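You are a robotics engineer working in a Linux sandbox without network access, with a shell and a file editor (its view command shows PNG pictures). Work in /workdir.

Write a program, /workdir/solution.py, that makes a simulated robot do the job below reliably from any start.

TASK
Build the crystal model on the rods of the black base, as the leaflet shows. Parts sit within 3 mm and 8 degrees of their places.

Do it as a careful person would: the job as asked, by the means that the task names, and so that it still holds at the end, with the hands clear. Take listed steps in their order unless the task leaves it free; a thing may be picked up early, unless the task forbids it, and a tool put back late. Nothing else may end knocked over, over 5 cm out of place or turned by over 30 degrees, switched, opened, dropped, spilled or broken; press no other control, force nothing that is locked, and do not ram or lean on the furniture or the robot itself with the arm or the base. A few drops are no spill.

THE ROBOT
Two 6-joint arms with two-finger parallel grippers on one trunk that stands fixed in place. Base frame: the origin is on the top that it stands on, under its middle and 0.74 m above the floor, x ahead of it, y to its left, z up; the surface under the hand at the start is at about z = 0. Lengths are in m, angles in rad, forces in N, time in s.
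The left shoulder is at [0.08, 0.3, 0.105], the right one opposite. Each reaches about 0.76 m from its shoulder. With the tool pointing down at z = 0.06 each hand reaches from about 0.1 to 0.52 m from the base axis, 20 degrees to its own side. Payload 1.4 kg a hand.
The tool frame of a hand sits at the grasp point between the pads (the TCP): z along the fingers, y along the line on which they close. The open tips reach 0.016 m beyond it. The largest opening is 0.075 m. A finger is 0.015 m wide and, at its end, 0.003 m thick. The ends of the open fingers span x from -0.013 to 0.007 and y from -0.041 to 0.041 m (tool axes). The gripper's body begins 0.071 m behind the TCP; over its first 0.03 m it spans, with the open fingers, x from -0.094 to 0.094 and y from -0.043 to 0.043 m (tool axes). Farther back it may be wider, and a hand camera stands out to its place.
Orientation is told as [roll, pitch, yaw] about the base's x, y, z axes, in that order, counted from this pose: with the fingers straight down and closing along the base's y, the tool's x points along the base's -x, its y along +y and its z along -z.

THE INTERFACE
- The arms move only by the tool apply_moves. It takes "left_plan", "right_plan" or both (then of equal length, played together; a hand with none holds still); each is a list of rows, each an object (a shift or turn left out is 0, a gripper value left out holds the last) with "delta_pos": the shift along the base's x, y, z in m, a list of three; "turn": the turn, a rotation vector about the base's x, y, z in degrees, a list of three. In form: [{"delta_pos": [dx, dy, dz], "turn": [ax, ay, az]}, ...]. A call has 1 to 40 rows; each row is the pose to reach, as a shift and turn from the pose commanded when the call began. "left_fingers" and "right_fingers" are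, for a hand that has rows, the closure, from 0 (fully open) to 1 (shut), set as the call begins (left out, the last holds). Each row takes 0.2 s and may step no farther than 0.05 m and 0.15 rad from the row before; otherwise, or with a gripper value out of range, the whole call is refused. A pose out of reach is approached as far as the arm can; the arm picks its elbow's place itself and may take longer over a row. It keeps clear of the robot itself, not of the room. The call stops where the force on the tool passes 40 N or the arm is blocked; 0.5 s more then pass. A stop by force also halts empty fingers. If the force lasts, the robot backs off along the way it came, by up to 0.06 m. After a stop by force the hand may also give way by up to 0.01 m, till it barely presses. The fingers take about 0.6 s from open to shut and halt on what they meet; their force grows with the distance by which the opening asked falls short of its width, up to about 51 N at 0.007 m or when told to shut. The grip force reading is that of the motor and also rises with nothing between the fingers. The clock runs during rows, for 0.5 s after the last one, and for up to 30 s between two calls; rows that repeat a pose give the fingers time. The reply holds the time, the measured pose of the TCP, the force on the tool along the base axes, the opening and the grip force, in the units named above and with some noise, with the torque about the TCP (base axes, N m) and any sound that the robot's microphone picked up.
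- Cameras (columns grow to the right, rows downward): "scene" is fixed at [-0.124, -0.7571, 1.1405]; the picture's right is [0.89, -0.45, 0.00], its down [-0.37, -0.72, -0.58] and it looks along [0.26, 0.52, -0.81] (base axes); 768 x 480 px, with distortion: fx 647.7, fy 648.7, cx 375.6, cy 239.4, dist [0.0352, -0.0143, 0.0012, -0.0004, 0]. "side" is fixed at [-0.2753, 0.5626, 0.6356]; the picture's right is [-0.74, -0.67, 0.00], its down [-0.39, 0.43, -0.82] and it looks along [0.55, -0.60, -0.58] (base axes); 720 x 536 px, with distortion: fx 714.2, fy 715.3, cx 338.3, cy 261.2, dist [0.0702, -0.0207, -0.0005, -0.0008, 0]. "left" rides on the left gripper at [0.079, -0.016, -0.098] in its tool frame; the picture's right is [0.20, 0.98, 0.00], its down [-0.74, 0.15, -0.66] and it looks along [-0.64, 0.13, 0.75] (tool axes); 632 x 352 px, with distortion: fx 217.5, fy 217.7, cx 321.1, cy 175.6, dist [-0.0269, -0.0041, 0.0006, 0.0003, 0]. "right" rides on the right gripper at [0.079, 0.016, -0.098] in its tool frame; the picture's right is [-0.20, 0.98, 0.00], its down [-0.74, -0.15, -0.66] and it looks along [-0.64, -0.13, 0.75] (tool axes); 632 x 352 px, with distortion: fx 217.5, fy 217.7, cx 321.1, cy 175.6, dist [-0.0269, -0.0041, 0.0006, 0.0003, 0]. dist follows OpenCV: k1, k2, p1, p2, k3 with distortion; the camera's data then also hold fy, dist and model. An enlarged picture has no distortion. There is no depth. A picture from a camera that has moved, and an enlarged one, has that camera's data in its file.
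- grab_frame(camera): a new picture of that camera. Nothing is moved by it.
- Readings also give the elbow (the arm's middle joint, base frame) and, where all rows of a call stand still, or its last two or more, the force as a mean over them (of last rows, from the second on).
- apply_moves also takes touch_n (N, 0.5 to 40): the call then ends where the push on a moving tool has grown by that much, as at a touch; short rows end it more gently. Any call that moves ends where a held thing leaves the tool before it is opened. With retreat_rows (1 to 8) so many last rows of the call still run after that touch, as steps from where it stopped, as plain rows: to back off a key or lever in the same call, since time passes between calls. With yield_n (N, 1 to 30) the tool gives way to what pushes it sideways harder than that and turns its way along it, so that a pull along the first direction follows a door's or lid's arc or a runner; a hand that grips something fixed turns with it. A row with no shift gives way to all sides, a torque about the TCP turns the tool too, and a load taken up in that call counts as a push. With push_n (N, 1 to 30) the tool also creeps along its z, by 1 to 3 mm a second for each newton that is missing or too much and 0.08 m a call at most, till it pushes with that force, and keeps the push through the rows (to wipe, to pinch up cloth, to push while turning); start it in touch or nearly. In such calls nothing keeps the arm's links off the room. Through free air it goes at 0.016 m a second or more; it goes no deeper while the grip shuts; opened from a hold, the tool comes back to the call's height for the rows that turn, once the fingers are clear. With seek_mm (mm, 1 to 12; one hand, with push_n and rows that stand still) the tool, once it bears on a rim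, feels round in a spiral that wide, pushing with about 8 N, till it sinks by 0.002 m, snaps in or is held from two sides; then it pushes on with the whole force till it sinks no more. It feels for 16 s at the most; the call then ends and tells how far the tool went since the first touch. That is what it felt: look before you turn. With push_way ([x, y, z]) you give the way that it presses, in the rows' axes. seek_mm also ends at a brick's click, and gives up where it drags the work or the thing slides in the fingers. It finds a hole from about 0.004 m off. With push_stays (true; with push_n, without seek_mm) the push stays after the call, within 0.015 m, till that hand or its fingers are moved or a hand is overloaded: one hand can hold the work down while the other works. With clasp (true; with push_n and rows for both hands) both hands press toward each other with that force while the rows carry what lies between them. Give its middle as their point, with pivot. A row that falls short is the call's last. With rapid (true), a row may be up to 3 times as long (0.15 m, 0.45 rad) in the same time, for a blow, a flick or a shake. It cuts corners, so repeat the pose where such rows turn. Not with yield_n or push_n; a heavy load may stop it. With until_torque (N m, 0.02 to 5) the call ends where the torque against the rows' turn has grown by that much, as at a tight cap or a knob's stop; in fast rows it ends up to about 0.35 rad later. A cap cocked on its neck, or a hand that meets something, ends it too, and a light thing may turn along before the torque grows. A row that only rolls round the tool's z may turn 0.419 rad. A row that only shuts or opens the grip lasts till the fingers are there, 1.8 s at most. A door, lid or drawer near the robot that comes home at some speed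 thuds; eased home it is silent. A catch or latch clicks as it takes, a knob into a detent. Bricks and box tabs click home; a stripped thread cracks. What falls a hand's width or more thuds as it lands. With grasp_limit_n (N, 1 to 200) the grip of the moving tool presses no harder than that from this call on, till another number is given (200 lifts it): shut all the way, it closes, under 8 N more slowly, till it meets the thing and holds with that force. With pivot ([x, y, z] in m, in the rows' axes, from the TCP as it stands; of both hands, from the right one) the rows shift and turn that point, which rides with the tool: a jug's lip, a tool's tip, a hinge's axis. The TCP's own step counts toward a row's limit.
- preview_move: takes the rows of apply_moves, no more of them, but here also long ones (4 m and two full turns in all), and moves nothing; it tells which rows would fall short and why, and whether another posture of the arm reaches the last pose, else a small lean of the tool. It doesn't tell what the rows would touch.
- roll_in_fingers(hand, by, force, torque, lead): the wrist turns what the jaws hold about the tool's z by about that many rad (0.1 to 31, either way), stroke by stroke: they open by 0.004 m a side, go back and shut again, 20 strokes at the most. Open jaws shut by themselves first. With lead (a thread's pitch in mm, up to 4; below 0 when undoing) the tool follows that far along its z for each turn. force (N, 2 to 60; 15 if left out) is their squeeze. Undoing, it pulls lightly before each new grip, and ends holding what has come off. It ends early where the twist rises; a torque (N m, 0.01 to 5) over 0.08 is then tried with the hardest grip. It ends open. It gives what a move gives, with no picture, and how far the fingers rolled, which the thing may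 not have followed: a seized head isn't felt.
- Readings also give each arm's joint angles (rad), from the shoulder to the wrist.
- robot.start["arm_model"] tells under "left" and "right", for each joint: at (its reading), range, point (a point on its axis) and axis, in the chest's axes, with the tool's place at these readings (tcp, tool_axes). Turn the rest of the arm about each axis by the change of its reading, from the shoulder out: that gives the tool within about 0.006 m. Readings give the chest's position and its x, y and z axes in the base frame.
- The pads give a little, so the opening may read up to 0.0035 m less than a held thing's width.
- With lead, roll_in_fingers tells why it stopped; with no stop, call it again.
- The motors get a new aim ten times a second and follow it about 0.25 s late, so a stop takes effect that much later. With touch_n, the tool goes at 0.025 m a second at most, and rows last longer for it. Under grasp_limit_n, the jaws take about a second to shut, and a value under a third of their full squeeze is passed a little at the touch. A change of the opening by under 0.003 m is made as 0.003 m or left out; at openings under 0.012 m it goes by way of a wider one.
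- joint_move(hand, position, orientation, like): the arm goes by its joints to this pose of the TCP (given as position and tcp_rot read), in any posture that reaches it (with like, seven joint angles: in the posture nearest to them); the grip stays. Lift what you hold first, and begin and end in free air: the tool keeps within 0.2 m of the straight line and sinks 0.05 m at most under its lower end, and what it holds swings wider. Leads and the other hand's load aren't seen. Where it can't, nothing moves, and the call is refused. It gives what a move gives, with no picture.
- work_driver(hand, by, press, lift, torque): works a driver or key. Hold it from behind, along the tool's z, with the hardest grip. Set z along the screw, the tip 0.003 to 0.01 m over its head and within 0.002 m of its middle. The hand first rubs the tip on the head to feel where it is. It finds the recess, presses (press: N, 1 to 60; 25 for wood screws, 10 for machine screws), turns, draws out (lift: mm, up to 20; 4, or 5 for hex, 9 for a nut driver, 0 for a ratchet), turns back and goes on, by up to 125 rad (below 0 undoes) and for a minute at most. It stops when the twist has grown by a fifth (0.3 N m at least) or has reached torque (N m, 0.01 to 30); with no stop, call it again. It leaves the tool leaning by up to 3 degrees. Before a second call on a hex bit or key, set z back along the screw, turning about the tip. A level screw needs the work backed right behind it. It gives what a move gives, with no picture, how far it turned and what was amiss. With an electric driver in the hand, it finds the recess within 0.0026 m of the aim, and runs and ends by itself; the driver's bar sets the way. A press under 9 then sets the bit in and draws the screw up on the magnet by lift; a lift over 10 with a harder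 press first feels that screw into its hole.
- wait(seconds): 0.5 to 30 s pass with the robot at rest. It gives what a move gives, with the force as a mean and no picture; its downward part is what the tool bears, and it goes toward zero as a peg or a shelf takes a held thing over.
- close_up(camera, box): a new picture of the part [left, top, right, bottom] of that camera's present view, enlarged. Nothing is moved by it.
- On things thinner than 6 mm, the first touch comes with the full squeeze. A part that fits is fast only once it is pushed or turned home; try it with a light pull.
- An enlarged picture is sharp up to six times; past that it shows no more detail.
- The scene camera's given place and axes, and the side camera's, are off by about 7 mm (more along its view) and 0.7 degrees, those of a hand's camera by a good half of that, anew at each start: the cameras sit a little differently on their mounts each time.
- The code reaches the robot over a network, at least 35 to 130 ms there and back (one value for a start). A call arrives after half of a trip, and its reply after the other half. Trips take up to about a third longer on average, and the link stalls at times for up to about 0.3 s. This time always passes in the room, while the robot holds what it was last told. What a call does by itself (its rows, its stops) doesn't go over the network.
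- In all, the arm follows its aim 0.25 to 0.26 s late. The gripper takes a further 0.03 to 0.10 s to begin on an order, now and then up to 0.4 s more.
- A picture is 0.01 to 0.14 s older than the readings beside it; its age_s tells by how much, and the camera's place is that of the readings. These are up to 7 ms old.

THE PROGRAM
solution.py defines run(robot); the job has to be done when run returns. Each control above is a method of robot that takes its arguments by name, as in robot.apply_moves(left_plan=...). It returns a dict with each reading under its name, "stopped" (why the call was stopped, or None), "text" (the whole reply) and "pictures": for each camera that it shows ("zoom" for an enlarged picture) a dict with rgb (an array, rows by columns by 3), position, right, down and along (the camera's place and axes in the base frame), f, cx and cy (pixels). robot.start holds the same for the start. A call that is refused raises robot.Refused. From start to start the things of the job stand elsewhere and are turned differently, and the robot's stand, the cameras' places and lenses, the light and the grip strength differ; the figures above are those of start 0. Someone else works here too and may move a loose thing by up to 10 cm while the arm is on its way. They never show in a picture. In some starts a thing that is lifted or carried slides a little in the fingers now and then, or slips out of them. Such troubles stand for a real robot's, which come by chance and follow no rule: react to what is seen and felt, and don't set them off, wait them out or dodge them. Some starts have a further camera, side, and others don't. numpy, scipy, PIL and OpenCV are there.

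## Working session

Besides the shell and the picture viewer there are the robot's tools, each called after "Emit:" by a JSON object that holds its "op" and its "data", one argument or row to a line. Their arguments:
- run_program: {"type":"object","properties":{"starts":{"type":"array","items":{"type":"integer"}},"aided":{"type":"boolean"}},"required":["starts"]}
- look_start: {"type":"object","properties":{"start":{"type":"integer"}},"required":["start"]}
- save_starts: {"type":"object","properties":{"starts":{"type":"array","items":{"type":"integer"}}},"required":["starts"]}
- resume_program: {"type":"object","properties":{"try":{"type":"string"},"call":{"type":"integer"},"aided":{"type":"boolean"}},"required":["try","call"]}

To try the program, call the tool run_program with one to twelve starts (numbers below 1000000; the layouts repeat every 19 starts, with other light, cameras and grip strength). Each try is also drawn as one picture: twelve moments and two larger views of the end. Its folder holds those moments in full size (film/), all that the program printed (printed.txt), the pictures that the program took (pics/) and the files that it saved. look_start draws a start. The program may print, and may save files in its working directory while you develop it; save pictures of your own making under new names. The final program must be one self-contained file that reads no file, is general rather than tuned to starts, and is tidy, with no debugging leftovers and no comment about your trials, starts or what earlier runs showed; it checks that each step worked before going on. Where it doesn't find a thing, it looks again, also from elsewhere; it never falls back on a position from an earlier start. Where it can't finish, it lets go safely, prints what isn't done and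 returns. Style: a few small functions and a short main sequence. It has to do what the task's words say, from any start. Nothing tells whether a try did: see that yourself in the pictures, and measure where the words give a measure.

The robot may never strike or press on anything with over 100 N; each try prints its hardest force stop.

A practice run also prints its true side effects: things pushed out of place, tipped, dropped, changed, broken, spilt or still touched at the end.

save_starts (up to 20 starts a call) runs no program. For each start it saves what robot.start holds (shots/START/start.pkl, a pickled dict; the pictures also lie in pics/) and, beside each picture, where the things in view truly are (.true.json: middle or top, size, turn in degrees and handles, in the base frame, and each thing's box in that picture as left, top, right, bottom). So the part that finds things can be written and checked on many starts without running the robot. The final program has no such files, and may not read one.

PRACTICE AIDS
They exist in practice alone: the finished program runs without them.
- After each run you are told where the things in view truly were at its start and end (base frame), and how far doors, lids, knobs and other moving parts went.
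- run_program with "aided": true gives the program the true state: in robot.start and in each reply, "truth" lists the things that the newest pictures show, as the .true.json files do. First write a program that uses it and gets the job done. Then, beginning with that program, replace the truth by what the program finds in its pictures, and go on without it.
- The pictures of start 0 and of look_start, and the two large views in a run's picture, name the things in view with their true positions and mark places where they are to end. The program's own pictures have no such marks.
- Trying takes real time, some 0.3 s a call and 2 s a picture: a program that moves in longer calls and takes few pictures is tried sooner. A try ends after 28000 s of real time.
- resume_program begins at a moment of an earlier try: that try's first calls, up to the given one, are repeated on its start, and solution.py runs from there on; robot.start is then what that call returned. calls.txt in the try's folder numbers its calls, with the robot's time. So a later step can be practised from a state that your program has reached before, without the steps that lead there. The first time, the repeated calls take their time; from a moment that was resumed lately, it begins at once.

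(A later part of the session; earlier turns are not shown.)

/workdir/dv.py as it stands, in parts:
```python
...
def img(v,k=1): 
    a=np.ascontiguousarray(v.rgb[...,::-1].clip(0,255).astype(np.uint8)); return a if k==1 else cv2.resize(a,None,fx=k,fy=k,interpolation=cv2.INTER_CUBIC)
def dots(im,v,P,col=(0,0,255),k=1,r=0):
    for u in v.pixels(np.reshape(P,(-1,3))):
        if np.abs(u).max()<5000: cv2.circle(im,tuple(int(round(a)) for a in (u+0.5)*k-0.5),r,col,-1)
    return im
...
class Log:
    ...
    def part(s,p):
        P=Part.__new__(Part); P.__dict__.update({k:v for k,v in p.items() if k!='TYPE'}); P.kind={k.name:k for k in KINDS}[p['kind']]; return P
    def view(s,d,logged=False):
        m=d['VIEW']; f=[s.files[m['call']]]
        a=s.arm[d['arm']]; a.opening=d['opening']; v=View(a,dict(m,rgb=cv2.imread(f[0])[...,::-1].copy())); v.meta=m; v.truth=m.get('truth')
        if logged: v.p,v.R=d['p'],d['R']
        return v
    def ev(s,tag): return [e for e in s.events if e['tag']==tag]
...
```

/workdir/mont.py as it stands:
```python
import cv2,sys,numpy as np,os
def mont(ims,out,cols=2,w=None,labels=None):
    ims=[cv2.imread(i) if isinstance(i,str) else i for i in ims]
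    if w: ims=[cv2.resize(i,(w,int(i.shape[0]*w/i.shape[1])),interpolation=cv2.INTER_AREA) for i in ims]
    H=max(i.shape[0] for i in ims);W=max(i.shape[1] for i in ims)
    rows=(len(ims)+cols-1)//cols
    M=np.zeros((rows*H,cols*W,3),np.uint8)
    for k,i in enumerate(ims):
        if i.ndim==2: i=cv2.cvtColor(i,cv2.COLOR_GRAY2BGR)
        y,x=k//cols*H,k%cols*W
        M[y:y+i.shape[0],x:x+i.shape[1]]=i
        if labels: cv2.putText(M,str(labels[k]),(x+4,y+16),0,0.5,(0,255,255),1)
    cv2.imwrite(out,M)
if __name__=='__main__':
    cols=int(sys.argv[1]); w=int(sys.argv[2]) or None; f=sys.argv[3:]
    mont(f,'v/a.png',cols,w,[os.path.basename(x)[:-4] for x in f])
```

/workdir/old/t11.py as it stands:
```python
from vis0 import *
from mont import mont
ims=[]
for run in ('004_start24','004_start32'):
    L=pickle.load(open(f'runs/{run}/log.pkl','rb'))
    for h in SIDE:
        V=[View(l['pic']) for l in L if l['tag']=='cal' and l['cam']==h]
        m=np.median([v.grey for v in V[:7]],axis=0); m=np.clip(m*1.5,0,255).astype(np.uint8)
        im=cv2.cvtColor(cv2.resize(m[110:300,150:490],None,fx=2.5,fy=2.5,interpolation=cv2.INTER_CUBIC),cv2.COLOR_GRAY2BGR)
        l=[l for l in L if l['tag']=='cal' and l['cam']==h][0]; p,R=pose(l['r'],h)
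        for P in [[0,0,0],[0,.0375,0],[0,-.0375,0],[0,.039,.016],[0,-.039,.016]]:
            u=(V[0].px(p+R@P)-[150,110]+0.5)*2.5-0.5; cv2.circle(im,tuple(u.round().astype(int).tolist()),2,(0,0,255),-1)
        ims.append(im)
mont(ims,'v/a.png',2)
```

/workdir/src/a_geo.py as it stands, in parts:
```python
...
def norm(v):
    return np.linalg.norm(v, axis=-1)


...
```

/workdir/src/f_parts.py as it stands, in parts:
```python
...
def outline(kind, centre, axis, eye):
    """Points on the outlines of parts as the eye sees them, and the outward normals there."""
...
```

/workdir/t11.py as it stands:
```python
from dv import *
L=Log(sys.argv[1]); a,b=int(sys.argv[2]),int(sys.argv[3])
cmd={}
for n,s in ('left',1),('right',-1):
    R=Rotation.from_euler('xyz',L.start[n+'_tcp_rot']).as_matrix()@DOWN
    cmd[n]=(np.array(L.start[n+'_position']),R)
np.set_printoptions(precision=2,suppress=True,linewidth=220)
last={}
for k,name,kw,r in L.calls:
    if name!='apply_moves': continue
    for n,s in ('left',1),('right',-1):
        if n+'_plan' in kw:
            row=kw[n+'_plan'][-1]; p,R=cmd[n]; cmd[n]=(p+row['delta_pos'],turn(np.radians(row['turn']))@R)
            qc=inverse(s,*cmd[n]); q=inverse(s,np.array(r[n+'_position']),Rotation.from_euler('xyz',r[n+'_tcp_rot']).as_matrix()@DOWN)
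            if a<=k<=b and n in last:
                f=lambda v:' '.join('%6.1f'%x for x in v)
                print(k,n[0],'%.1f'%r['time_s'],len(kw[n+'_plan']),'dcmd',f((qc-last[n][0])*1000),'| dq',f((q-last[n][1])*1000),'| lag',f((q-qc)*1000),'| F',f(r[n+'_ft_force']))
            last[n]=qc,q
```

```bash
cd /workdir && grep -v " sink \|sight base\|inspect" runs/011_start22/out.txt | cut -c1-175 | awk '/pick white/{f=1} f' | head -50; grep -n "TROUBLE" -B3 runs/011_start22/out.txt | cut -c1-160 | head -20
```

```text
[396 552s cpu59 real919] pick white spacer left at [0.4554 0.3284 0.0412] [-0.0047 -0.0046  1.    ] seen [ 0.4585  4.1303 -1.2029] True lean 35.0
[401 559s cpu59 real928] gripped 0.0121 [-0.1374  0.5625 -0.6493]
[406 563s cpu59 real938] approach white spacer 3 cost 0.15 heading -70.0 lean 35.0 depth 0.088 of 0.088
[408 572s cpu60 real954] watcher 192 cost [0.94 0.94] elev 20.0 dist 0.232
[414 576s cpu60 real963]    view right rod [-3.0738  4.2552 -1.6979] part [ 16.5036 -16.2699  36.4041] [0.69 0.43]
[415 576s cpu61 real965]    view left rod [-10.7768  -0.7762  -5.2233] part [11.529   6.516  -0.7767] [0.54 0.3 ]
[415 576s cpu61 real965] gauge change [-36.1592  13.5515 -17.5101] tilt 27.6 held [ 8.8995 12.801  16.6791]
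[418 580s cpu61 real971]    view right rod [ 8.723  -7.3378  5.134 ] part [  8.5898 -10.5628   1.6743] [0.4 0.4]
[419 580s cpu61 real973]    view left rod [ 1.7005 -4.4894  8.9121] part [ 9.5475  8.5331 -1.1843] [0.53 0.26]
[419 580s cpu61 real973] gauge change [-14.7179  -6.4786  10.2064] tilt 16.6 held [17.1086 22.5758 17.6593]
[422 583s cpu61 real979]    view right rod [ 12.4554 -12.0173   4.7623] part [ 10.6905 -21.6177 -20.5944] [0.46 0.37]
[423 583s cpu62 real981]    view left rod [ 8.0461 -4.7934 12.8421] part [ -9.2629  -6.1778 -11.3782] [0.47 0.28]
[423 583s cpu62 real981] gauge change [ 5.3234 11.8033 27.5916] tilt 6.6 held [16.5229  7.0581 20.4333]
[426 585s cpu62 real986]    view right rod [-2.3491  6.8862  7.1781] part [ -6.9113   1.7747 -24.3019] [0.42 0.33]
[427 585s cpu62 real988]    view left rod [ -7.4443   4.2275 -10.118 ] part [ 1.9508 -2.4194  7.1242] [0.43 0.29]
[427 585s cpu62 real988] gauge change [-1.8663 -0.7155  7.0768] tilt 7.5 held [11.4379 11.3064 16.3976]
[430 588s cpu62 real992]    view right rod [-7.1593 10.9131  5.2452] part [ 14.2682 -17.6474   2.6953] [0.43 0.35]
[431 588s cpu63 real994]    view left rod [-8.007   4.8503 -9.9891] part [-0.1406  0.9383 -1.6542] [0.43 0.31]
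[431 588s cpu63 real994] gauge change [-28.7617  23.5791   4.9314] tilt 16.6 held [12.9478 10.7207 17.3965]
[440 599s cpu63 real1011]    lower [ 2.1029 -3.6269 14.075 ] 0.0121 5.2 [-1.7, 0.2, 3.7]
[441 600s cpu63 real1015]    lower [ 4.9732 -5.7684  9.316 ] 0.0119 5.0 [-1.1, 0.0, 3.9]
[442 601s cpu63 real1018]    lower [ 2.5321 -3.1315  4.744 ] 0.0119 4.9 [-0.8, -1.3, 5.7]
[446 604s cpu63 real1026] seated? 1 0.32
[447 604s cpu63 real1029] seated? 2 0.14
[450 612s cpu64 real1038] seated? 3 0.27
[452 617s cpu64 real1043] seated? 4 0.29
[454 622s cpu65 real1050] seated? 5 0.28
[456 628s cpu65 real1056] seated? 6 0.3
[529 749s cpu77 real1202] pick white spacer left at [0.4536 0.3908 0.0415] [-0.0021 -0.0115  0.9999] seen [-1.0106  2.4308 -1.2913] True lean 30.0
[537 757s cpu77 real1212] gripped 0.0115 [-0.755  -0.0985 -3.5748]
[542 762s cpu77 real1220] approach white spacer 4 cost 0.01 heading -50.0 lean 29.0 depth 0.088 of 0.088
[544 772s cpu78 real1237] watcher 199 cost [1.36 1.38] elev 20.0 dist 0.269
[547 773s cpu78 real1242]    view right rod [-0.6598  0.0278 -0.4722] part [ -8.3187  -3.7838 -27.713 ] [0.54 0.25]
[548 773s cpu78 real1244]    view left rod [-0.0217  0.9058 -0.7034] part [ 2.8896 -6.9581 13.386 ] [0.51 0.33]
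[548 773s cpu78 real1244] gauge change [ 5.8669 -0.5119  5.2821] tilt 26.6 held [-8.7108 -2.3822  7.1654]
[552 777s cpu78 real1253]    view right rod [-11.2631  -0.9497 -16.4498] part [ 1.8019 -0.4944  1.7926] [0.39 0.2 ]
[553 777s cpu79 real1255]    view left rod [ 1.37    3.7263 -6.8418] part [-1.7656  1.814  22.8475] [0.58 0.35]
[553 777s cpu79 real1255] gauge change [ -7.3427  11.8231 -26.914 ] tilt 10.8 held [-22.9868  -0.5791 -10.3359]
[558 781s cpu79 real1265]    view right rod [ -0.5892  -4.2956 -12.2366] part [ 7.2261 -3.1822 -2.9787] [0.33 0.24]
[558 781s cpu79 real1265] TROUBLE the rod or the white spacer is not in sight
[565 792s cpu80 real1292] approach white spacer 4 cost 0.34 heading -60.0 lean 45.0 depth 0.072 of 0.088
[568 807s cpu81 real1323] watcher 196 cost [1.37 1.41] elev 23.0 dist 0.264
[574 811s cpu81 real1335]    view right rod [ 1.4129 -1.623   1.3169] part [  6.2583 -15.1418  -1.4085] [0.67 0.34]
[575 811s cpu81 real1338]    view left rod [ 1.5654  2.0358 -3.0281] part [ 2.7521 -3.5411 18.0295] [0.61 0.39]
[575 811s cpu81 real1338] gauge change [ -6.4594  12.8837 -10.1172] tilt 4.7 held [-31.6762   0.3371 -24.2503]
[580 816s cpu82 real1352]    view right rod [-5.9892 11.2618  0.3361] part [  9.0494 -18.266   -5.2058] [0.44 0.34]
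[581 816s cpu82 real1354]    view left rod [  0.7607   3.0893 -11.0865] part [ 3.8214 -4.6327 -6.8591] [0.6 0.5]
[581 816s cpu82 real1354] gauge change [-19.0017  27.6732  -0.3086] tilt 2.9 held [-27.2796   0.4451 -18.2324]
[585 821s cpu82 real1366]    view right rod [-2.557   4.2036  0.9578] part [  8.5958 -15.4719  -8.056 ] [0.34 0.37]
[585 821s cpu82 real1366] TROUBLE the rod or the white spacer is not in sight
55-[163 267s cpu35 real427]    lower [0.2294 0.6848 4.2398] 0.0115 22.9 [0.5, -0.6, 0.8]
56-[167 271s cpu36 real433] seated? 1 0.54
57-[172 281s cpu37 real445] pick purple ball right at [ 0.5712 -0.1708  0.0134] [0.0042 0.0145 0.9999] seen [  6.3171 -53.4941  -0.3485] True lean 30.0
58:[172 281s cpu37 real445] TROUBLE the purple ball is no longer as it was
--
171-[378 523s cpu54 real873]    sink [-0.3938 -0.2636  0.2047] short 6.0 [-0.4, -0.1, 2.1]
172-[379 526s cpu54 real881]    lower [-0.657   0.4405 -1.9059] 0.034 5.6 [-1.6, -0.1, 2.4]
173-[383 530s cpu54 real887] seated? 1 0.66
174:[383 530s cpu56 real889] TROUBLE no free way for the left arm
175:[387 536s cpu58 real897] TROUBLE no free way for the left arm
--
225-[553 777s cpu79 real1255]    view left rod [ 1.37    3.7263 -6.8418] part [-1.7656  1.814  22.8475] [0.58 0.35]
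226-[553 777s cpu79 real1255] gauge change [ -7.3427  11.8231 -26.914 ] tilt 10.8 held [-22.9868  -0.5791 -10.3359]
227-[558 781s cpu79 real1265]    view right rod [ -0.5892  -4.2956 -12.2366] part [ 7.2261 -3.1822 -2.9787] [0.33 0.24]
228:[558 781s cpu79 real1265] TROUBLE the rod or the white spacer is not in sight
--
236-[581 816s cpu82 real1354]    view left rod [  0.7607   3.0893 -11.0865] part [ 3.8214 -4.6327 -6.8591] [0.6 0.5]
237-[581 816s cpu82 real1354] gauge change [-19.0017  27.6732  -0.3086] tilt 2.9 held [-27.2796   0.4451 -18.2324]
238-[585 821s cpu82 real1366]    view right rod [-2.557   4.2036  0.9578] part [  8.5958 -15.4719  -8.056 ] [0.34 0.37]
239:[585 821s cpu82 real1366] TROUBLE the rod or the white spacer is not in sight
```

```bash
cd /workdir && cat > t10.py <<'E'
from dv import *
L=Log(sys.argv[1]); a,b=int(sys.argv[2]),int(sys.argv[3]); ims=[]
for e in L.ev('gauge'):
    if a<=e['call']<=b:
        v=L.view(e['view'],True); im=img(v); s=L.part(e['seen']); p=L.part(e['part'])
        dots(im,v,outline(p.kind,p.centre[None],p.axis[None],v.p)[0],(255,128,0),r=1)
        dots(im,v,outline(s.kind,s.centre[None],s.axis[None],v.p)[0],r=1); dots(im,v,e['rod'],(0,255,255),r=2)
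        cv2.putText(im,'%d %s %.2f %.2f'%(e['call'],e['eye'],*e['scores'][:2]),(5,25),0,0.8,(0,255,255),2); ims.append(im)
mont(ims[:int(sys.argv[4]) if len(sys.argv)>4 else 9],'v/a.png',3,520)
E
python3 t10.py 011_start22 440 700 9
```

```text
(no output)
```

View /workdir/v/a.png

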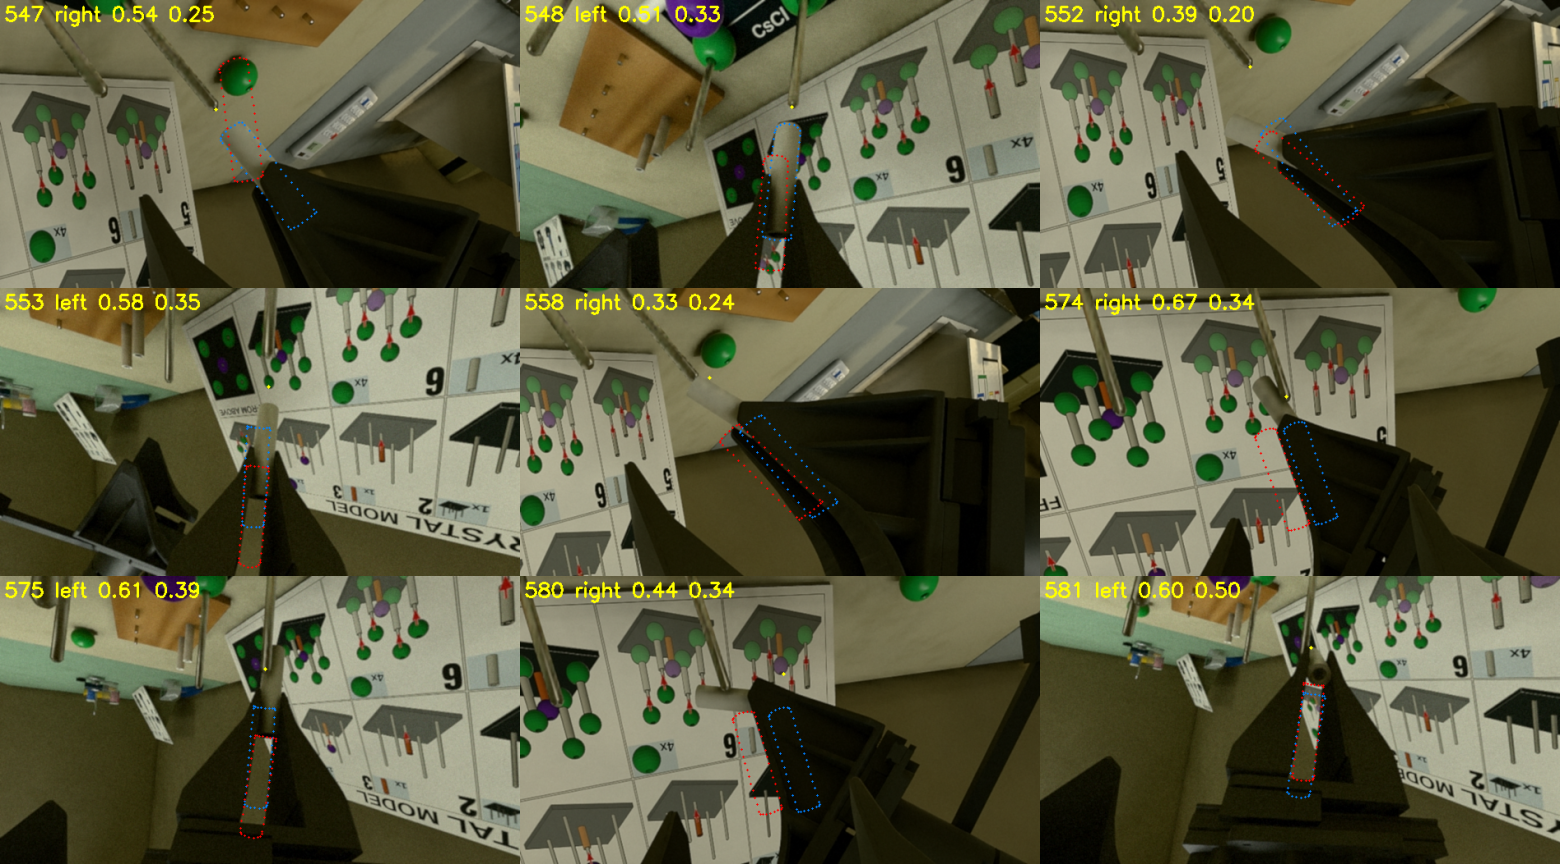

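```bash
cd /workdir && cat > t13.py <<'E'
# when did the base / boards / loose things move (from the truth in the log)
from dv import *
for run in sys.argv[1:]:
    L=Log(run); last=None; print(run)
    for k,name,kw,r in L.calls:
        for t in r.get('truth') or []:
            if t['name']=='model base':
                c=np.array([*t['centre'][:2],t['yaw']/1000])
                if last is not None and norm(c-last[1])>0.002: print('  base moved between calls',last[0],k,'t=%.0f'%r.get('time_s',-1),(c-last[1])*1000)
                last=(k,c)
E
python3 t13.py 011_start{22,30,38,43,45,52,42}; grep -v " sink \|inspect" runs/011_start30/out.txt | cut -c1-175 | sed -n '14,60p'
```

```text
011_start22
  base moved between calls 393 394 t=552 [-5.  7. -7.]
011_start30
  base moved between calls 195 196 t=349 [-41. -60. -10.]
  base moved between calls 196 197 t=350 [-6.  0.  2.]
  base moved between calls 197 198 t=351 [-7.  4.  5.]
  base moved between calls 198 199 t=352 [-3.  2.  2.]
  base moved between calls 203 204 t=356 [ 2. -2. -3.]
  base moved between calls 214 215 t=384 [ -1. -19.  -7.]
  base moved between calls 215 216 t=385 [-21. -29.  -2.]
  base moved between calls 258 259 t=425 [21. 14.  8.]
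011_start38
  base moved between calls 379 380 t=556 [  68. -160.   59.]
011_start43
  base moved between calls 426 427 t=608 [ 2.  0. -1.]
  base moved between calls 427 428 t=611 [ 16.   7. -11.]
  base moved between calls 694 695 t=1001 [  -4. -112.   72.]
011_start45
  base moved between calls 320 321 t=466 [28. 37. -2.]
  base moved between calls 623 624 t=861 [  42. -274.  -27.]
011_start52
011_start42
[45 89s cpu14 real133] sight base right 0.05 [ 0.4149 -0.0435 -0.001  -0.0262  0.0273  0.1127] 1.0
[48 92s cpu15 real139] sight base right 0.05 [ 0.414  -0.0388 -0.0064 -0.0287  0.0191  0.104 ] 0.94
[49 96s cpu16 real145] misfit mm [2.4 1.4 1.7 1.4 1.9 8.7 2.2 1.8 1.5 2.6 1.  0.7 1.3 1.1]
[49 96s cpu16 real145] TROUBLE the views of the base do not agree
[57 107s cpu18 real159] sight base left 0.2 [ 0.4111 -0.0285 -0.006   0.0163  0.015   0.0836] 0.94
[61 119s cpu19 real174] sight base left 0.05 [ 0.4141 -0.0277 -0.001   0.0063  0.0043  0.0804] 0.97
[64 128s cpu20 real185] sight base left 0.05 [ 0.4123 -0.0287 -0.0036  0.0068  0.0241  0.0838] 0.86
[67 134s cpu20 real194] sight base left 0.05 [ 0.4086 -0.0265  0.0016  0.0178  0.0145  0.0897] 0.94
[70 138s cpu21 real201] sight base left 0.05 [ 0.4143 -0.0271  0.0024  0.0119  0.0101  0.0873] 0.92
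[73 141s cpu22 real206] sight base left 0.05 [ 0.417  -0.0254  0.      0.0089  0.0138  0.0952] 0.94
[76 146s cpu23 real214] sight base left 0.05 [ 0.4117 -0.0305 -0.0001  0.0066  0.0349  0.0782] 0.81
[79 153s cpu24 real223] sight base left 0.05 [ 0.4118 -0.0294 -0.0021  0.0132  0.0118  0.0861] 0.94
[83 163s cpu24 real236] sight base right 0.05 [ 0.4185 -0.0336 -0.0008 -0.0389  0.0051  0.1195] 0.92
[86 171s cpu25 real246] sight base right 0.05 [ 0.4068 -0.0417 -0.0046 -0.0164  0.0369  0.1169] 0.97
[89 178s cpu26 real254] sight base right 0.05 [ 0.412  -0.0401  0.0001 -0.0284  0.0198  0.1139] 0.83
[92 181s cpu27 real260] sight base right 0.05 [ 0.4153 -0.0369 -0.0041 -0.0299  0.0123  0.1087] 0.94
[95 185s cpu27 real266] sight base right 0.05 [ 0.4165 -0.0476 -0.0003 -0.0506  0.0244  0.1055] 0.87
[98 189s cpu28 real272] sight base right 0.05 [ 0.4143 -0.046  -0.0009 -0.0355  0.0298  0.1128] 0.82
[101 194s cpu29 real280] sight base right 0.05 [ 0.405  -0.0358 -0.0033  0.0006  0.0258  0.1117] 0.9
[102 199s cpu30 real286] misfit mm [1.8 1.4 4.  1.  3.6 2.  0.8 1.5 1.6 2.3 1.9 1.4 2.2 2.9]
[102 199s cpu30 real286] base [ 0.4217 -0.0312  0.      0.      0.      0.0866] (array([ 0.6,  0.3, -0.2, -1.1, -0.2, -0.4]), array([0.9, 2.7, 1.6, 6.4, 0.7, 2.6])) (array([ 0
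[179 325s cpu47 real465] pick orange spacer left at [0.514  0.1459 0.0216] [-0.0096  0.006   0.9999] seen [ 1.5871  0.9546 -0.354 ] True lean 25.0
[185 332s cpu47 real473] gripped 0.0115 [-1.3792  0.4331 -2.3678]
[190 337s cpu47 real482] approach orange spacer 0 cost 0.09 heading -60.0 lean 25.0 depth 0.076 of 0.076
[193 347s cpu48 real503] watcher 109 cost [1.18 1.2 ] elev 25.0 dist 0.263
[201 353s cpu48 real519]    view right rod [ 6.3056  6.4441 17.2275] part [ 2.4934 -2.4926  2.5149] [0.5  0.34]
[202 353s cpu48 real521]    view left rod [  6.4072 -13.3564  16.7148] part [ 1.1543 -0.4177 -0.5254] [0.27 0.46]
[202 353s cpu48 real521] TROUBLE the rod or the orange spacer is not in sight
[209 366s cpu49 real549] sight base right 0.12 [ 0.3672 -0.0885 -0.0006  0.0017 -0.0039  0.0419] 0.94
[209 366s cpu50 real549] approach orange spacer 0 cost 0.14 heading -70.0 lean 25.0 depth 0.065 of 0.076
[212 382s cpu50 real578] watcher 76 cost [1.06 1.08] elev 18.0 dist 0.245
[220 389s cpu51 real597]    view right rod [ 13.4948 -13.2163  16.356 ] part [-0.4556 -0.1423 -2.8608] [0.57 0.39]
[221 389s cpu51 real599]    view left rod [3.6348 0.9819 0.8698] part [-0.4503  0.2746 -0.9911] [0.58 0.43]
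[221 389s cpu51 real599] gauge change [ 11.704  -14.1612   7.7081] tilt 2.2 held [ 1.0495 -0.3567 14.4424]
[226 393s cpu51 real607]    view right rod [2.7365 0.847  8.6409] part [-0.1834 -0.3656 -1.7741] [0.71 0.39]
[227 393s cpu52 real609]    view left rod [-1.9911  8.1484 -9.7747] part [ 0.6033 -0.1961 -1.0103] [0.55 0.44]
[227 393s cpu52 real609] gauge change [ 1.2771  0.5795 -0.0178] tilt 1.9 held [ 1.6481  0.0562 14.8135]
[230 396s cpu52 real613]    view right rod [ 4.1887  0.9013 12.7335] part [ 0.4557 -1.3618 -0.6454] [0.69 0.39]
[231 396s cpu52 real615]    view left rod [-3.1856  5.631  -7.0665] part [ 1.1194  0.1588 -1.1669] [0.55 0.45]
[231 396s cpu52 real615] gauge change [-1.5988  0.1025  4.0325] tilt 1.4 held [ 2.4379  1.0701 15.2389]
[236 400s cpu52 real624]    view right rod [ 2.7889 -1.0122  6.856 ] part [ 0.4732 -1.2459 -0.4833] [0.68 0.4 ]
[237 400s cpu53 real626]    view left rod [-4.5461  5.0722 -7.0415] part [ 0.9446 -2.8267 -0.2753] [0.56 0.44]
[237 400s cpu53 real626] gauge change [-0.8922 -1.0935 -1.0267] tilt 1.6 held [ 1.4753  0.7092 14.6056]
[241 403s cpu53 real633]    view right rod [2.0695 0.0186 5.9553] part [-0.0968  0.009  -1.4616] [0.67 0.38]
[242 403s cpu53 real635]    view left rod [ -4.1022   7.4705 -10.1665] part [-0.3798 -0.9765  0.0428] [0.54 0.43]
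[242 403s cpu53 real635] gauge change [ 0.8093 -0.515  -2.6587] tilt 2.9 held [ 1.1034 -0.0405 14.4334]
[251 413s cpu53 real652]    lower [-3.4028 -4.4351 11.1939] 0.0115 21.7 [5.0, -6.1, 4.0]
```

```bash
cd /workdir && python3 t11.py 011_start30 190 200 | cut -c1-200; sed -n '192,200p' runs/011_start30/calls.txt | cut -c1-250; grep -v " sink \|inspect" runs/011_start38/out.txt | cut -c1-175 | grep "^\[3[5-9]"; sed -n '376,382p' runs/011_start38/calls.txt | cut -c1-200;  grep -v " sink \|inspect" runs/011_start45/out.txt | cut -c1-175 | grep "^\[\(3[12]\|6[0-3]\)"
```

```text
190 l 337.0 4 dcmd    0.0   -8.3 -259.2  216.2   -0.0   -0.0 | dq   -0.9  -17.4 -247.1  210.1   -0.2   -0.4 | lag   -2.5    7.5   23.3  -11.5    5.8   -0.1 | F   -3.6    1.3   -3.2
191 r 339.6 9 dcmd -814.5 -290.9 -100.6  265.9  102.2 -143.3 | dq -818.5 -289.5  -93.4  252.5  107.0 -123.9 | lag   -4.3    9.9   14.1  -18.8   -5.8    9.2 | F   -0.1    0.2   -1.2
192 l 343.7 16 dcmd -336.7  220.1 -329.1   85.8 -492.5 -1343.7 | dq -255.0  169.2 -313.6  101.3 -318.0 -1378.3 | lag   79.2  -43.3   38.8    4.0  180.3  -34.7 | F    0.5   15.2   -1.4
193 r 347.4 14 dcmd 1625.1 -141.0  431.2 -646.4 -547.2   55.6 | dq 1626.5 -142.6  395.3 -605.6 -532.8   44.7 | lag   -2.8    8.3  -21.8   22.0    8.7   -1.7 | F    2.1    1.1    2.1
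196 l 349.0 4 dcmd  -82.0 -210.4  371.0 -280.7 -177.4   37.1 | dq  -93.0 -162.6  319.2 -302.4 -150.4   27.6 | lag   68.2    4.5  -13.0  -17.8  207.3  -44.2 | F    6.6    6.1   -2.9
197 l 350.0 2 dcmd   10.6  -57.1   74.5   12.8  -29.9   10.3 | dq    5.9  -37.2   62.8  -26.0  -35.5    5.1 | lag   63.6   24.4  -24.7  -56.6  201.7  -49.4 | F   13.6    1.9    2.2
198 l 351.1 2 dcmd    5.2  -18.0    6.3   43.6    5.4    4.3 | dq    1.8  -22.6   27.1   37.4   -9.5    7.5 | lag   60.2   19.8   -3.8  -62.7  186.8  -46.2 | F    6.7    8.1   -2.3
199 l 351.8 1 dcmd    3.8    6.6  -24.7    9.1   15.6   -4.3 | dq    1.7   -0.4   -9.2   31.0   -4.9    0.5 | lag   58.1   12.8   11.7  -40.9  166.2  -41.4 | F    8.2    4.4   -1.5
200 l 352.6 1 dcmd    2.3    7.7  -17.1  -20.9   21.0   -5.1 | dq   -0.4    5.5  -11.2   17.2    0.1    0.9 | lag   55.4   10.6   17.6   -2.8  145.4  -35.4 | F   -0.4   11.7   -7.3
192 343.7 s apply_moves
193 347.4 s apply_moves
194 347.4 s close_up
195 347.5 s close_up
196 349.0 s apply_moves
197 350.0 s apply_moves
198 351.1 s apply_moves
199 351.8 s apply_moves
200 352.6 s apply_moves
[36 78s cpu11 real116] sight base right 0.05 [ 0.3066 -0.045   0.0076 -0.0289 -0.0074  0.1614] 0.78
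[39 82s cpu12 real124] sight base right 0.05 [ 0.3055 -0.0487 -0.001  -0.0467 -0.0165  0.1411] 0.94
[353 517s cpu56 real804] pick green ball right at [ 0.2502 -0.2438  0.0283] [0.0201 0.0207 0.9996] seen [ 0.3673  0.6033 -0.4301] False lean 45.0
[358 524s cpu56 real812] gripped 0.0348 [-0.4369  0.6405 -1.7473]
[360 527s cpu56 real816] approach green ball 2 cost 0.36 heading 30.0 lean 47.0 depth 0.106 of 0.121
[362 535s cpu57 real830] watcher 127 cost [0.98 1.04] elev 20.0 dist 0.252
[366 538s cpu57 real835]    view left rod [ 0.8096 -0.2466  1.2896] part [ 0.4517  0.6464 -1.6483] [0.69 0.47]
[367 538s cpu57 real837]    view right rod [0.7627 0.3551 2.6727] part [ 1.4402  0.2721 -0.3874] [0.6  0.71]
[367 538s cpu57 real837] gauge change [-0.1139  0.3153  3.1529] tilt 0.0 held [-2.6625 -0.2912  5.5985]
[374 547s cpu57 real853]    lower [-0.8652  1.5015  4.9624] 0.0355 7.6 [-0.5, 0.6, 1.7]
[378 550s cpu58 real858] seated? 1 0.67
[382 557s cpu59 real876] pick white spacer right at [ 0.3012 -0.3507  0.0393] [0.0034 0.019  0.9998] seen [ 10.3907 -15.4972   1.0028] True lean 25.0
[382 557s cpu59 real876] TROUBLE the white spacer is no longer as it was
376 549.0 s apply_moves
377 550.3 s apply_moves
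378 550.4 s close_up
379 552.3 s apply_moves
380 556.3 s apply_moves
381 557.2 s apply_moves
382 557.3 s close_up
[316 457s cpu52 real750]    lower [-1.2818 -0.6087  1.7864] 0.0338 7.4 [-0.8, -0.9, 1.9]
[320 460s cpu53 real756] seated? 1 0.7
[325 470s cpu54 real771] pick green ball right at [ 0.1605 -0.1712  0.0177] [0.0068 0.0054 1.    ] seen [ 2.3522  0.8617 -0.8248] True lean 35.0
[601 840s cpu84 real1361] watcher 120 cost [0.99 1.12] elev 23.0 dist 0.245
[607 844s cpu84 real1373]    view left rod [ 1.8145  1.7864 -2.1581] part [  5.0084   9.4545 -29.2195] [0.67 0.31]
[608 844s cpu84 real1376]    view right rod [-1.2069 -4.4005 -4.0279] part [ 5.317   1.8459 18.3758] [0.56 0.41]
[608 844s cpu84 real1376] gauge change [-4.2483 -5.4054  1.2178] tilt 3.3 held [-28.2635   0.343  -13.4621]
[613 848s cpu84 real1388]    view left rod [  2.2013   9.0014 -20.5973] part [10.0313  3.455   2.5709] [0.53 0.31]
[614 848s cpu85 real1390]    view right rod [ 3.7719 -1.5535  6.4219] part [1.4945 0.1835 0.0239] [0.38 0.43]
[614 848s cpu85 real1390] gauge change [-3.5116 -4.0905 -8.7543] tilt 7.6 held [-28.3192  -0.0563 -13.6118]
[619 853s cpu85 real1405]    view left rod [ 19.259   11.8495 -11.7831] part [ 10.9073  11.2005 -27.621 ] [0.33 0.32]
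[619 853s cpu85 real1405] TROUBLE the rod or the white spacer is not in sight
[626 864s cpu86 real1445] sight base left 0.12 [ 0.307  -0.1574  0.     -0.      0.     -0.626 ] 0.0
[628 867s cpu86 real1451] sight base left 0.12 [ 0.4287  0.0881  0.1651 -0.0085 -0.013  -0.2327] 0.06
[630 870s cpu87 real1458] sight base left 0.12 [ 0.3085 -0.1444  0.0101 -0.0431  0.0112 -0.4449] 0.05
[632 872s cpu87 real1466] sight base left 0.12 [ 0.3243 -0.1537  0.      0.      0.     -0.5212] 0.0
[632 872s cpu88 real1466] approach white spacer 3 cost 0.35 heading 60.0 lean 40.0 depth 0.068 of 0.088
[632 872s cpu88 real1466] TROUBLE there is no place for the white spacer
[638 880s cpu89 real1480] sight base left 0.12 [ 0.2168  0.145   0.1965  0.004  -0.0348  0.0146] 0.09
```

```bash
cd /workdir && cat > pic.py <<'E'
from dv import *
L=Log(sys.argv[1]); ks=[k for a in sys.argv[2:] for k in L.files if int(a.split('-')[0])<=k<=int(a.split('-')[-1])]
mont([L.files[k] for k in ks],'v/a.png',min(3,len(ks)),520,ks)
E
python3 pic.py 011_start30 194-202 && python3 - <<'E'
import pickle
d=pickle.load(open('/workdir/runs/011_start30/log.pkl','rb'))
for c in d['calls'][190:196]:
    print(c[0],c[3]['text'][:420].replace('\n',' | ')); print([ (t['centre'],t['yaw']) for t in c[3].get('truth') or [] if t['name']=='model base'])
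E
```

```text
191 time_s: 339.6 | left_position: [0.5033, 0.1422, 0.1364] | left_tcp_rot: [-0.026, -0.447, 0.703] | left_ft_force: [-0.4, -0.4, -1.5] | left_wrist_torque: [0.02, -0.07, 0.02] | left_opening: 0.0115 | left_finger_force: 22.0 | left_joint angles: [0.398, 0.712, 0.0, 0.808, 1.384, 1.953, 1.049] | left_elbow: [0.237, 0.2252, 0.3051] | right_position: [0.2748, -0.4848, 0.2288] | right_tcp_rot: [-0.025, -0.452, -0.663] | right_ft_force: [-0.1, 0.
[([0.412, -0.032, 0.067], -85.0)]
192 time_s: 343.7 | left_position: [0.4551, 0.029, 0.1379] | left_tcp_rot: [0.154, -0.244, -0.993] | left_ft_force: [0.5, 15.2, -1.4] | left_wrist_torque: [-0.03, -0.11, 0.1] | left_opening: 0.0115 | left_finger_force: 21.8 | left_joint angles: [0.653, 0.881, 0.0, 0.496, 1.485, 1.635, -0.33] | left_elbow: [0.2381, 0.1641, 0.2729] | right_position: [0.2747, -0.4849, 0.2291] | right_tcp_rot: [-0.023, -0.452, -0.663] | right_ft_force: [0.1, 0.3,
[([0.413, -0.033, 0.067], -86.0)]
193 time_s: 347.4 | left_position: [0.4553, 0.0287, 0.1381] | left_tcp_rot: [0.155, -0.246, -0.995] | left_ft_force: [3.3, 13.2, -0.5] | left_wrist_torque: [-0.03, 0.06, 0.13] | left_opening: 0.0115 | left_finger_force: 21.6 | left_joint angles: [0.654, 0.881, 0.0, 0.494, 1.484, 1.637, -0.33] | left_elbow: [0.2371, 0.1641, 0.273] | right_position: [0.3245, -0.0955, 0.2148] | right_tcp_rot: [-0.607, -0.763, 1.019] | right_ft_force: [2.1, 1.1, 
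[([0.413, -0.033, 0.067], -86.0)]
194 2.29 times; it has an f, cx and cy of its own
[([0.413, -0.033, 0.067], -86.0)]
195 2.96 times; it has an f, cx and cy of its own
[([0.413, -0.033, 0.067], -86.0)]
196 time_s: 349.0 | left_position: [0.4243, -0.0385, 0.1361] | left_tcp_rot: [0.054, -0.431, -1.079] | left_ft_force: [6.6, 6.1, -2.9] | left_wrist_torque: [0.2, -0.16, 0.09] | left_opening: 0.0115 | left_finger_force: 21.3 | left_joint angles: [0.747, 0.716, 0.0, 0.82, 1.18, 1.487, -0.3] | left_elbow: [0.202, 0.169, 0.304] | right_position: [0.3244, -0.0955, 0.2147] | right_tcp_rot: [-0.607, -0.763, 1.019] | right_ft_force: [1.1, 2.3, 1.1] | r
[([0.372, -0.093, 0.067], -96.0)]
```

View /workdir/v/a.png

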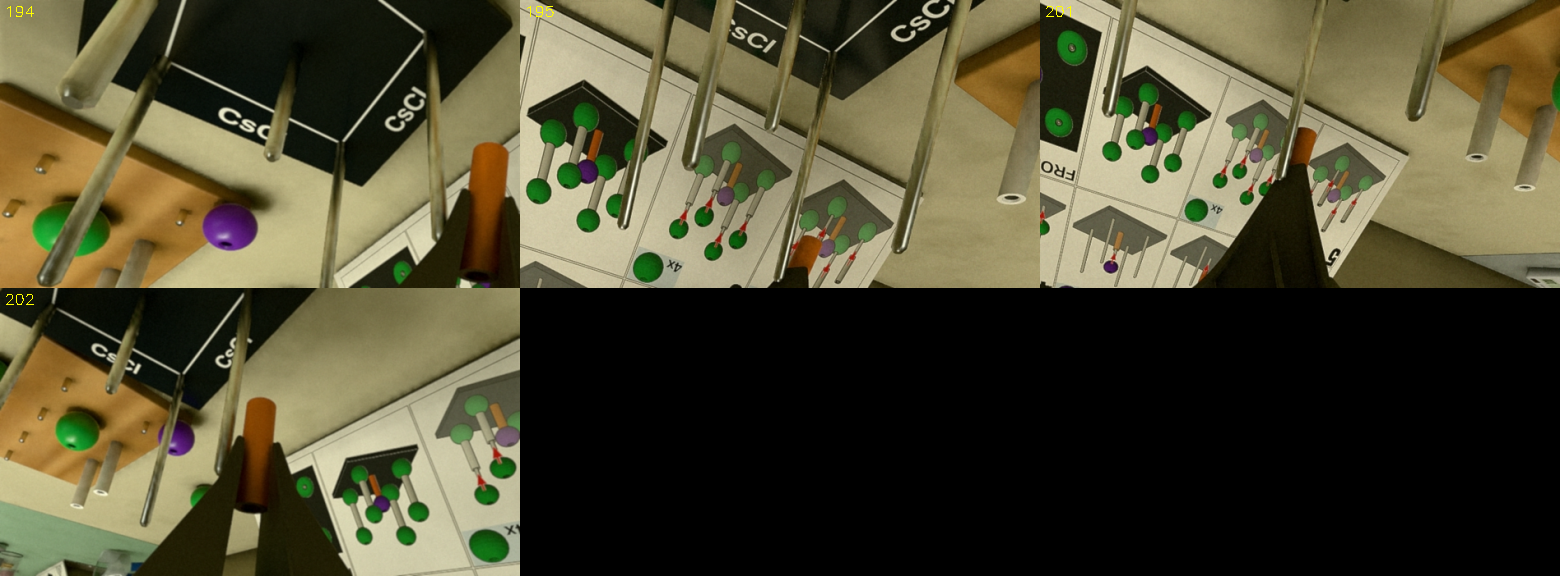

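```bash
cd /workdir && python3 t11.py 011_start38 376 381 | cut -c1-200;  python3 t11.py 011_start45 317 323 | cut -c1-200; echo; grep -v " sink \|inspect\|sight base" runs/011_start39/out.txt | cut -c1-175 | head -30; echo; grep -v " sink \|inspect\|sight base" runs/011_start45/out.txt | cut -c1-165 | grep "^\[\(3[2-9]\|4[0-9]\)[0-9]" | head -40
```

```text
376 r 549.0 2 dcmd   -0.0  -36.8  -53.9   90.7    0.0    0.0 | dq   -2.8  -14.2  -37.1   64.9    2.0    0.7 | lag    2.7    9.6   16.1   -9.3   -2.8   -3.6 | F   -0.9    1.3   -2.0
377 r 550.3 3 dcmd    0.0  -66.8 -154.0  220.8   -0.0   -0.0 | dq   -3.0  -70.8 -151.6  219.4    1.3    3.1 | lag   -0.3    5.6   18.5  -10.7   -1.5   -0.5 | F   -1.3   -1.3   -1.7
379 r 552.3 1 dcmd    0.0    0.0    0.0    0.0    0.0    0.0 | dq    1.5    0.2   -5.0    5.0   -0.3   -0.4 | lag    1.2    5.7   13.5   -5.7   -1.8   -0.9 | F   -0.3    0.1   -1.7
380 r 556.3 16 dcmd -1433.5   48.0 -142.4  840.1  843.9 1967.8 | dq -1430.7   38.3 -147.8  834.6  838.5 1959.2 | lag    4.0   -4.0    8.1  -11.1   -7.2   -9.6 | F   -0.2    0.7    0.0
381 r 557.2 1 dcmd   -6.9    4.3   23.1  -21.7   -3.0   18.7 | dq   -7.1    2.5    5.6   -5.7   -1.8   21.1 | lag    3.8   -5.8   -9.4    4.9   -6.1   -7.1 | F   -0.9    0.9   -0.1
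317 l 457.8 2 dcmd    0.0    0.0    0.0    0.0    0.0    0.0 | dq    0.9    1.3    2.8  -11.4    6.2   -4.5 | lag   -6.1   -9.4  -13.0   17.9  -13.8    6.1 | F   -0.7   -0.4    2.9
318 l 458.9 2 dcmd   -0.0  -23.1  -59.8   82.9    0.0    0.0 | dq    4.8   -2.3  -32.8   52.8    1.2   -5.7 | lag   -1.3   11.3   14.1  -12.2  -12.5    0.4 | F    0.2   -1.7   -2.0
319 l 460.0 2 dcmd   -0.0  -32.4 -119.0  151.4    0.0    0.0 | dq    1.1  -35.3 -112.3  147.3    4.1   -2.4 | lag   -0.2    8.4   20.8  -16.2   -8.4   -2.0 | F   -1.4    1.1   -2.3
321 l 465.6 18 dcmd 1561.5 -122.0 -405.5  634.0  -14.9   11.3 | dq 1558.0 -117.0 -415.0  636.8  -13.1    9.0 | lag   -3.7   13.4   11.2  -13.4   -6.7   -4.3 | F   -0.1   -1.4   -1.4
322 r 466.5 1 dcmd    0.0    0.0    0.0    0.0    0.0    0.0 | dq    0.5   -3.1    6.0   -2.0   -0.4    0.4 | lag   -1.7    0.6   -4.0   12.9    6.2    4.7 | F    0.6    0.9    1.2
323 r 468.8 7 dcmd  193.7  -98.7  129.4  585.4  -99.4 -155.1 | dq  189.7 -102.3  133.7  560.9 -100.2 -151.1 | lag   -5.7   -3.0    0.2  -11.6    5.4    8.6 | F   -1.6    1.2   -0.7

[49 109s cpu16 real165] misfit mm [7.3 0.5 1.5 1.5 0.9 2.7 2.5 2.2 2.  3.3 0.6 0.9 2.6 1. ]
[49 109s cpu16 real165] base [ 0.4405  0.0072  0.      0.      0.     -0.1795] (array([ 0.4,  0.3, -0.1,  0.9, -0.3, -3. ]), array([-3.5,  2.8,  6.9,  8.5, -4.6, -1.3])) (arra
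[129 232s cpu33 real354] pick orange spacer left at [0.2491 0.2909 0.0064] [-0.9996 -0.0293  0.0049] seen [ 0.4524  0.1824 -1.8734] True lean 0.0
[132 237s cpu33 real360] gripped 0.0116 [-0.1647  1.3003  0.1049]
[137 241s cpu34 real368] approach orange spacer 0 cost inf heading -180.0 lean 90.0 depth 0.0 of 0.076
[154 260s cpu35 real401] set down [0.2299 0.3449 0.0062] [0.65   0.7599 0.0019] (array([0.2283, 0.3468, 0.0049]), array([0.6482, 0.7614, 0.0135]))
[158 265s cpu36 real409] pick orange spacer left at [0.2283 0.3468 0.0049] [0.6482 0.7614 0.0135] seen [-1.0983 -1.3251 -0.2907] True lean 0.0
[164 272s cpu37 real417] gripped 0.0116 [-0.901  -0.6154 -0.5878]
[169 277s cpu37 real426] approach orange spacer 0 cost inf heading -180.0 lean 89.0 depth 0.0 of 0.076
[188 305s cpu38 real476] set down [0.4708 0.1653 0.0039] [-0.5022 -0.8647 -0.0054] (array([0.4722, 0.169 , 0.0049]), array([0.4871, 0.8731, 0.0219]))
[192 313s cpu40 real486] pick orange spacer left at [0.4722 0.169  0.0049] [0.4871 0.8731 0.0219] seen [-0.6568 -3.5598 -0.4895] True lean 0.0
[196 318s cpu40 real494] gripped 0.0116 [-0.2578 -0.4227 -1.1974]
[201 324s cpu40 real505] approach orange spacer 0 cost inf heading -180.0 lean 91.0 depth 0.0 of 0.076
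[218 344s cpu42 real539] set down [0.2301 0.285  0.0049] [-0.3405 -0.9402 -0.003 ] (array([0.2322, 0.2868, 0.0066]), array([0.338 , 0.9411, 0.0027]))
[222 351s cpu43 real549] pick orange spacer left at [0.2322 0.2868 0.0066] [0.338  0.9411 0.0027] seen [-2.3546  0.887  -1.7838] True lean 0.0
[226 357s cpu43 real557] gripped 0.0116 [-2.5088  0.7645  0.2551]
[231 362s cpu44 real564] approach orange spacer 0 cost inf heading -180.0 lean 90.0 depth 0.0 of 0.076
[248 382s cpu45 real602] set down [0.3205 0.1342 0.0043] [ 0.9847 -0.1741  0.0075] (array([0.3203, 0.1374, 0.0045]), array([-0.9851,  0.1718,  0.0002]))
[248 382s cpu46 real602] TROUBLE no orange spacer can be taken
[252 387s cpu46 real608] TROUBLE no orange spacer can be taken
[256 392s cpu47 real613] TROUBLE no orange spacer can be taken
[260 396s cpu48 real618] TROUBLE no orange spacer can be taken
[264 401s cpu48 real622] TROUBLE no orange spacer can be taken
[268 405s cpu49 real627] TROUBLE no orange spacer can be taken
[272 410s cpu50 real632] TROUBLE no orange spacer can be taken
[276 414s cpu50 real638] TROUBLE no orange spacer can be taken
[281 422s cpu50 real645] end

[320 460s cpu53 real756] seated? 1 0.7
[325 470s cpu54 real771] pick green ball right at [ 0.1605 -0.1712  0.0177] [0.0068 0.0054 1.    ] seen [ 2.3522  0.8617 -0.8248] True lean 35.0
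[331 477s cpu54 real780] gripped 0.0344 [-0.1086  0.0554 10.6032]
[333 480s cpu54 real784] approach green ball 1 cost 0.22 heading 30.0 lean 36.0 depth 0.103 of 0.121
[335 487s cpu55 real797] watcher 112 cost [0.93 1.05] elev 20.0 dist 0.226
[340 491s cpu55 real805]    view left rod [-1.4913 -0.7401  0.1388] part [2.1653 0.0783 3.1949] [0.42 0.58]
[341 491s cpu55 real807]    view right rod [-2.1992  3.7597 -0.979 ] part [0.5055 1.0341 0.0016] [0.47 0.7 ]
[341 491s cpu55 real807] gauge change [-4.8951  1.8314 -1.248 ] tilt 0.0 held [ 3.7047  0.7455 15.6164]
[344 493s cpu56 real811]    view left rod [ 2.0748 -0.0108  1.9913] part [ 2.0175 -0.0054  3.0413] [0.43 0.57]
[345 493s cpu56 real813]    view right rod [-0.5787  1.4746  0.0897] part [ 0.9349 -0.0639 -0.3973] [0.47 0.71]
[345 493s cpu56 real813] gauge change [-0.7762  1.8433 -0.2017] tilt 0.0 held [ 3.8024  0.3369 15.6159]
[346 493s cpu56 real814]    view left rod [ 2.1586 -0.4667  3.0586] part [2.0582 0.0433 3.0456] [0.4  0.58]
[347 493s cpu56 real816]    view right rod [ 0.2548 -0.3768  0.145 ] part [ 0.6483  0.2599 -0.2229] [0.47 0.7 ]
[347 493s cpu56 real816] gauge change [ 0.0713 -0.4449  0.0978] tilt 0.0 held [ 3.7634  0.3281 15.5895]
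[356 504s cpu56 real831]    lower [-5.1592 -9.6389  4.6097] 0.0348 7.7 [0.3, 0.5, 1.6]
[360 507s cpu56 real836] seated? 1 0.17
[361 507s cpu56 real838] seated? 2 0.03
[364 515s cpu57 real846] seated? 3 0.14
[366 518s cpu57 real852] seated? 4 0.08
[368 522s cpu58 real857] seated? 5 0.13
[370 525s cpu58 real862] seated? 6 0.08
[418 612s cpu64 real985] TROUBLE the green ball fell off
[426 624s cpu66 real1000] pick green ball right at [ 0.3679 -0.2736  0.0145] [-0.0195  0.0079  0.9998] seen [-1.2271 -3.537  -0.0293] True lean 35.0
[429 630s cpu66 real1005] gripped 0.0346 [-0.0402 -0.2101 -0.9537]
[431 632s cpu66 real1009] approach green ball 1 cost 0.39 heading 30.0 lean 34.0 depth 0.085 of 0.121
[433 640s cpu66 real1022] watcher 119 cost [0.91 1.19] elev 20.0 dist 0.231
[437 643s cpu66 real1028]    view left rod [3.4017 0.8892 0.9818] part [ 0.0549 -1.4024  5.0986] [0.4  0.48]
[438 643s cpu67 real1030]    view right rod [-3.6787  3.3971 -3.7092] part [-0.462  -0.2001  0.7964] [0.44 0.68]
[438 643s cpu67 real1030] gauge change [ 2.0033  5.6746 -4.7988] tilt 0.0 held [-2.9131 -0.0476  5.8043]
[443 647s cpu67 real1036]    view left rod [ 0.2547 -2.7156  6.0405] part [ 0.0073 -1.3934  4.7177] [0.4  0.48]
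[444 647s cpu67 real1037]    view right rod [-2.4918  0.5117 -3.6359] part [-0.5601 -0.5867  0.3112] [0.44 0.69]
[444 647s cpu67 real1037] gauge change [-0.8976  1.5046 -1.0453] tilt 0.0 held [-2.9159 -0.3836  5.7442]
[449 650s cpu67 real1043]    view left rod [ 0.6901 -3.2465  7.4264] part [ 0.0333 -1.3042  4.5721] [0.38 0.48]
[450 650s cpu67 real1045]    view right rod [-1.5049 -0.392  -2.5772] part [-0.9756  0.0147  0.3044] [0.46 0.69]
[450 650s cpu67 real1045] gauge change [-0.0449 -0.2207  0.2074] tilt 0.0 held [-2.9623 -0.0117  5.7735]
[457 657s cpu67 real1052] MISSED [-0.8644 -3.9164 18.5241]
[465 661s cpu67 real1061]    view left rod [ 1.0936 -2.9102  7.0873] part [ 0.4556 -1.0949  4.4045] [0.39 0.48]
[466 661s cpu68 real1062]    view right rod [-1.4333 -1.359  -3.1084] part [-0.6721 -0.2771  0.0843] [0.45 0.69]
[466 661s cpu68 real1062] gauge change [ 0.1841 -0.7113 -0.1977] tilt 0.0 held [-2.8382 -0.0102  5.8673]
[473 667s cpu68 real1069] MISSED [-1.2473 -3.3071 18.225 ]
```

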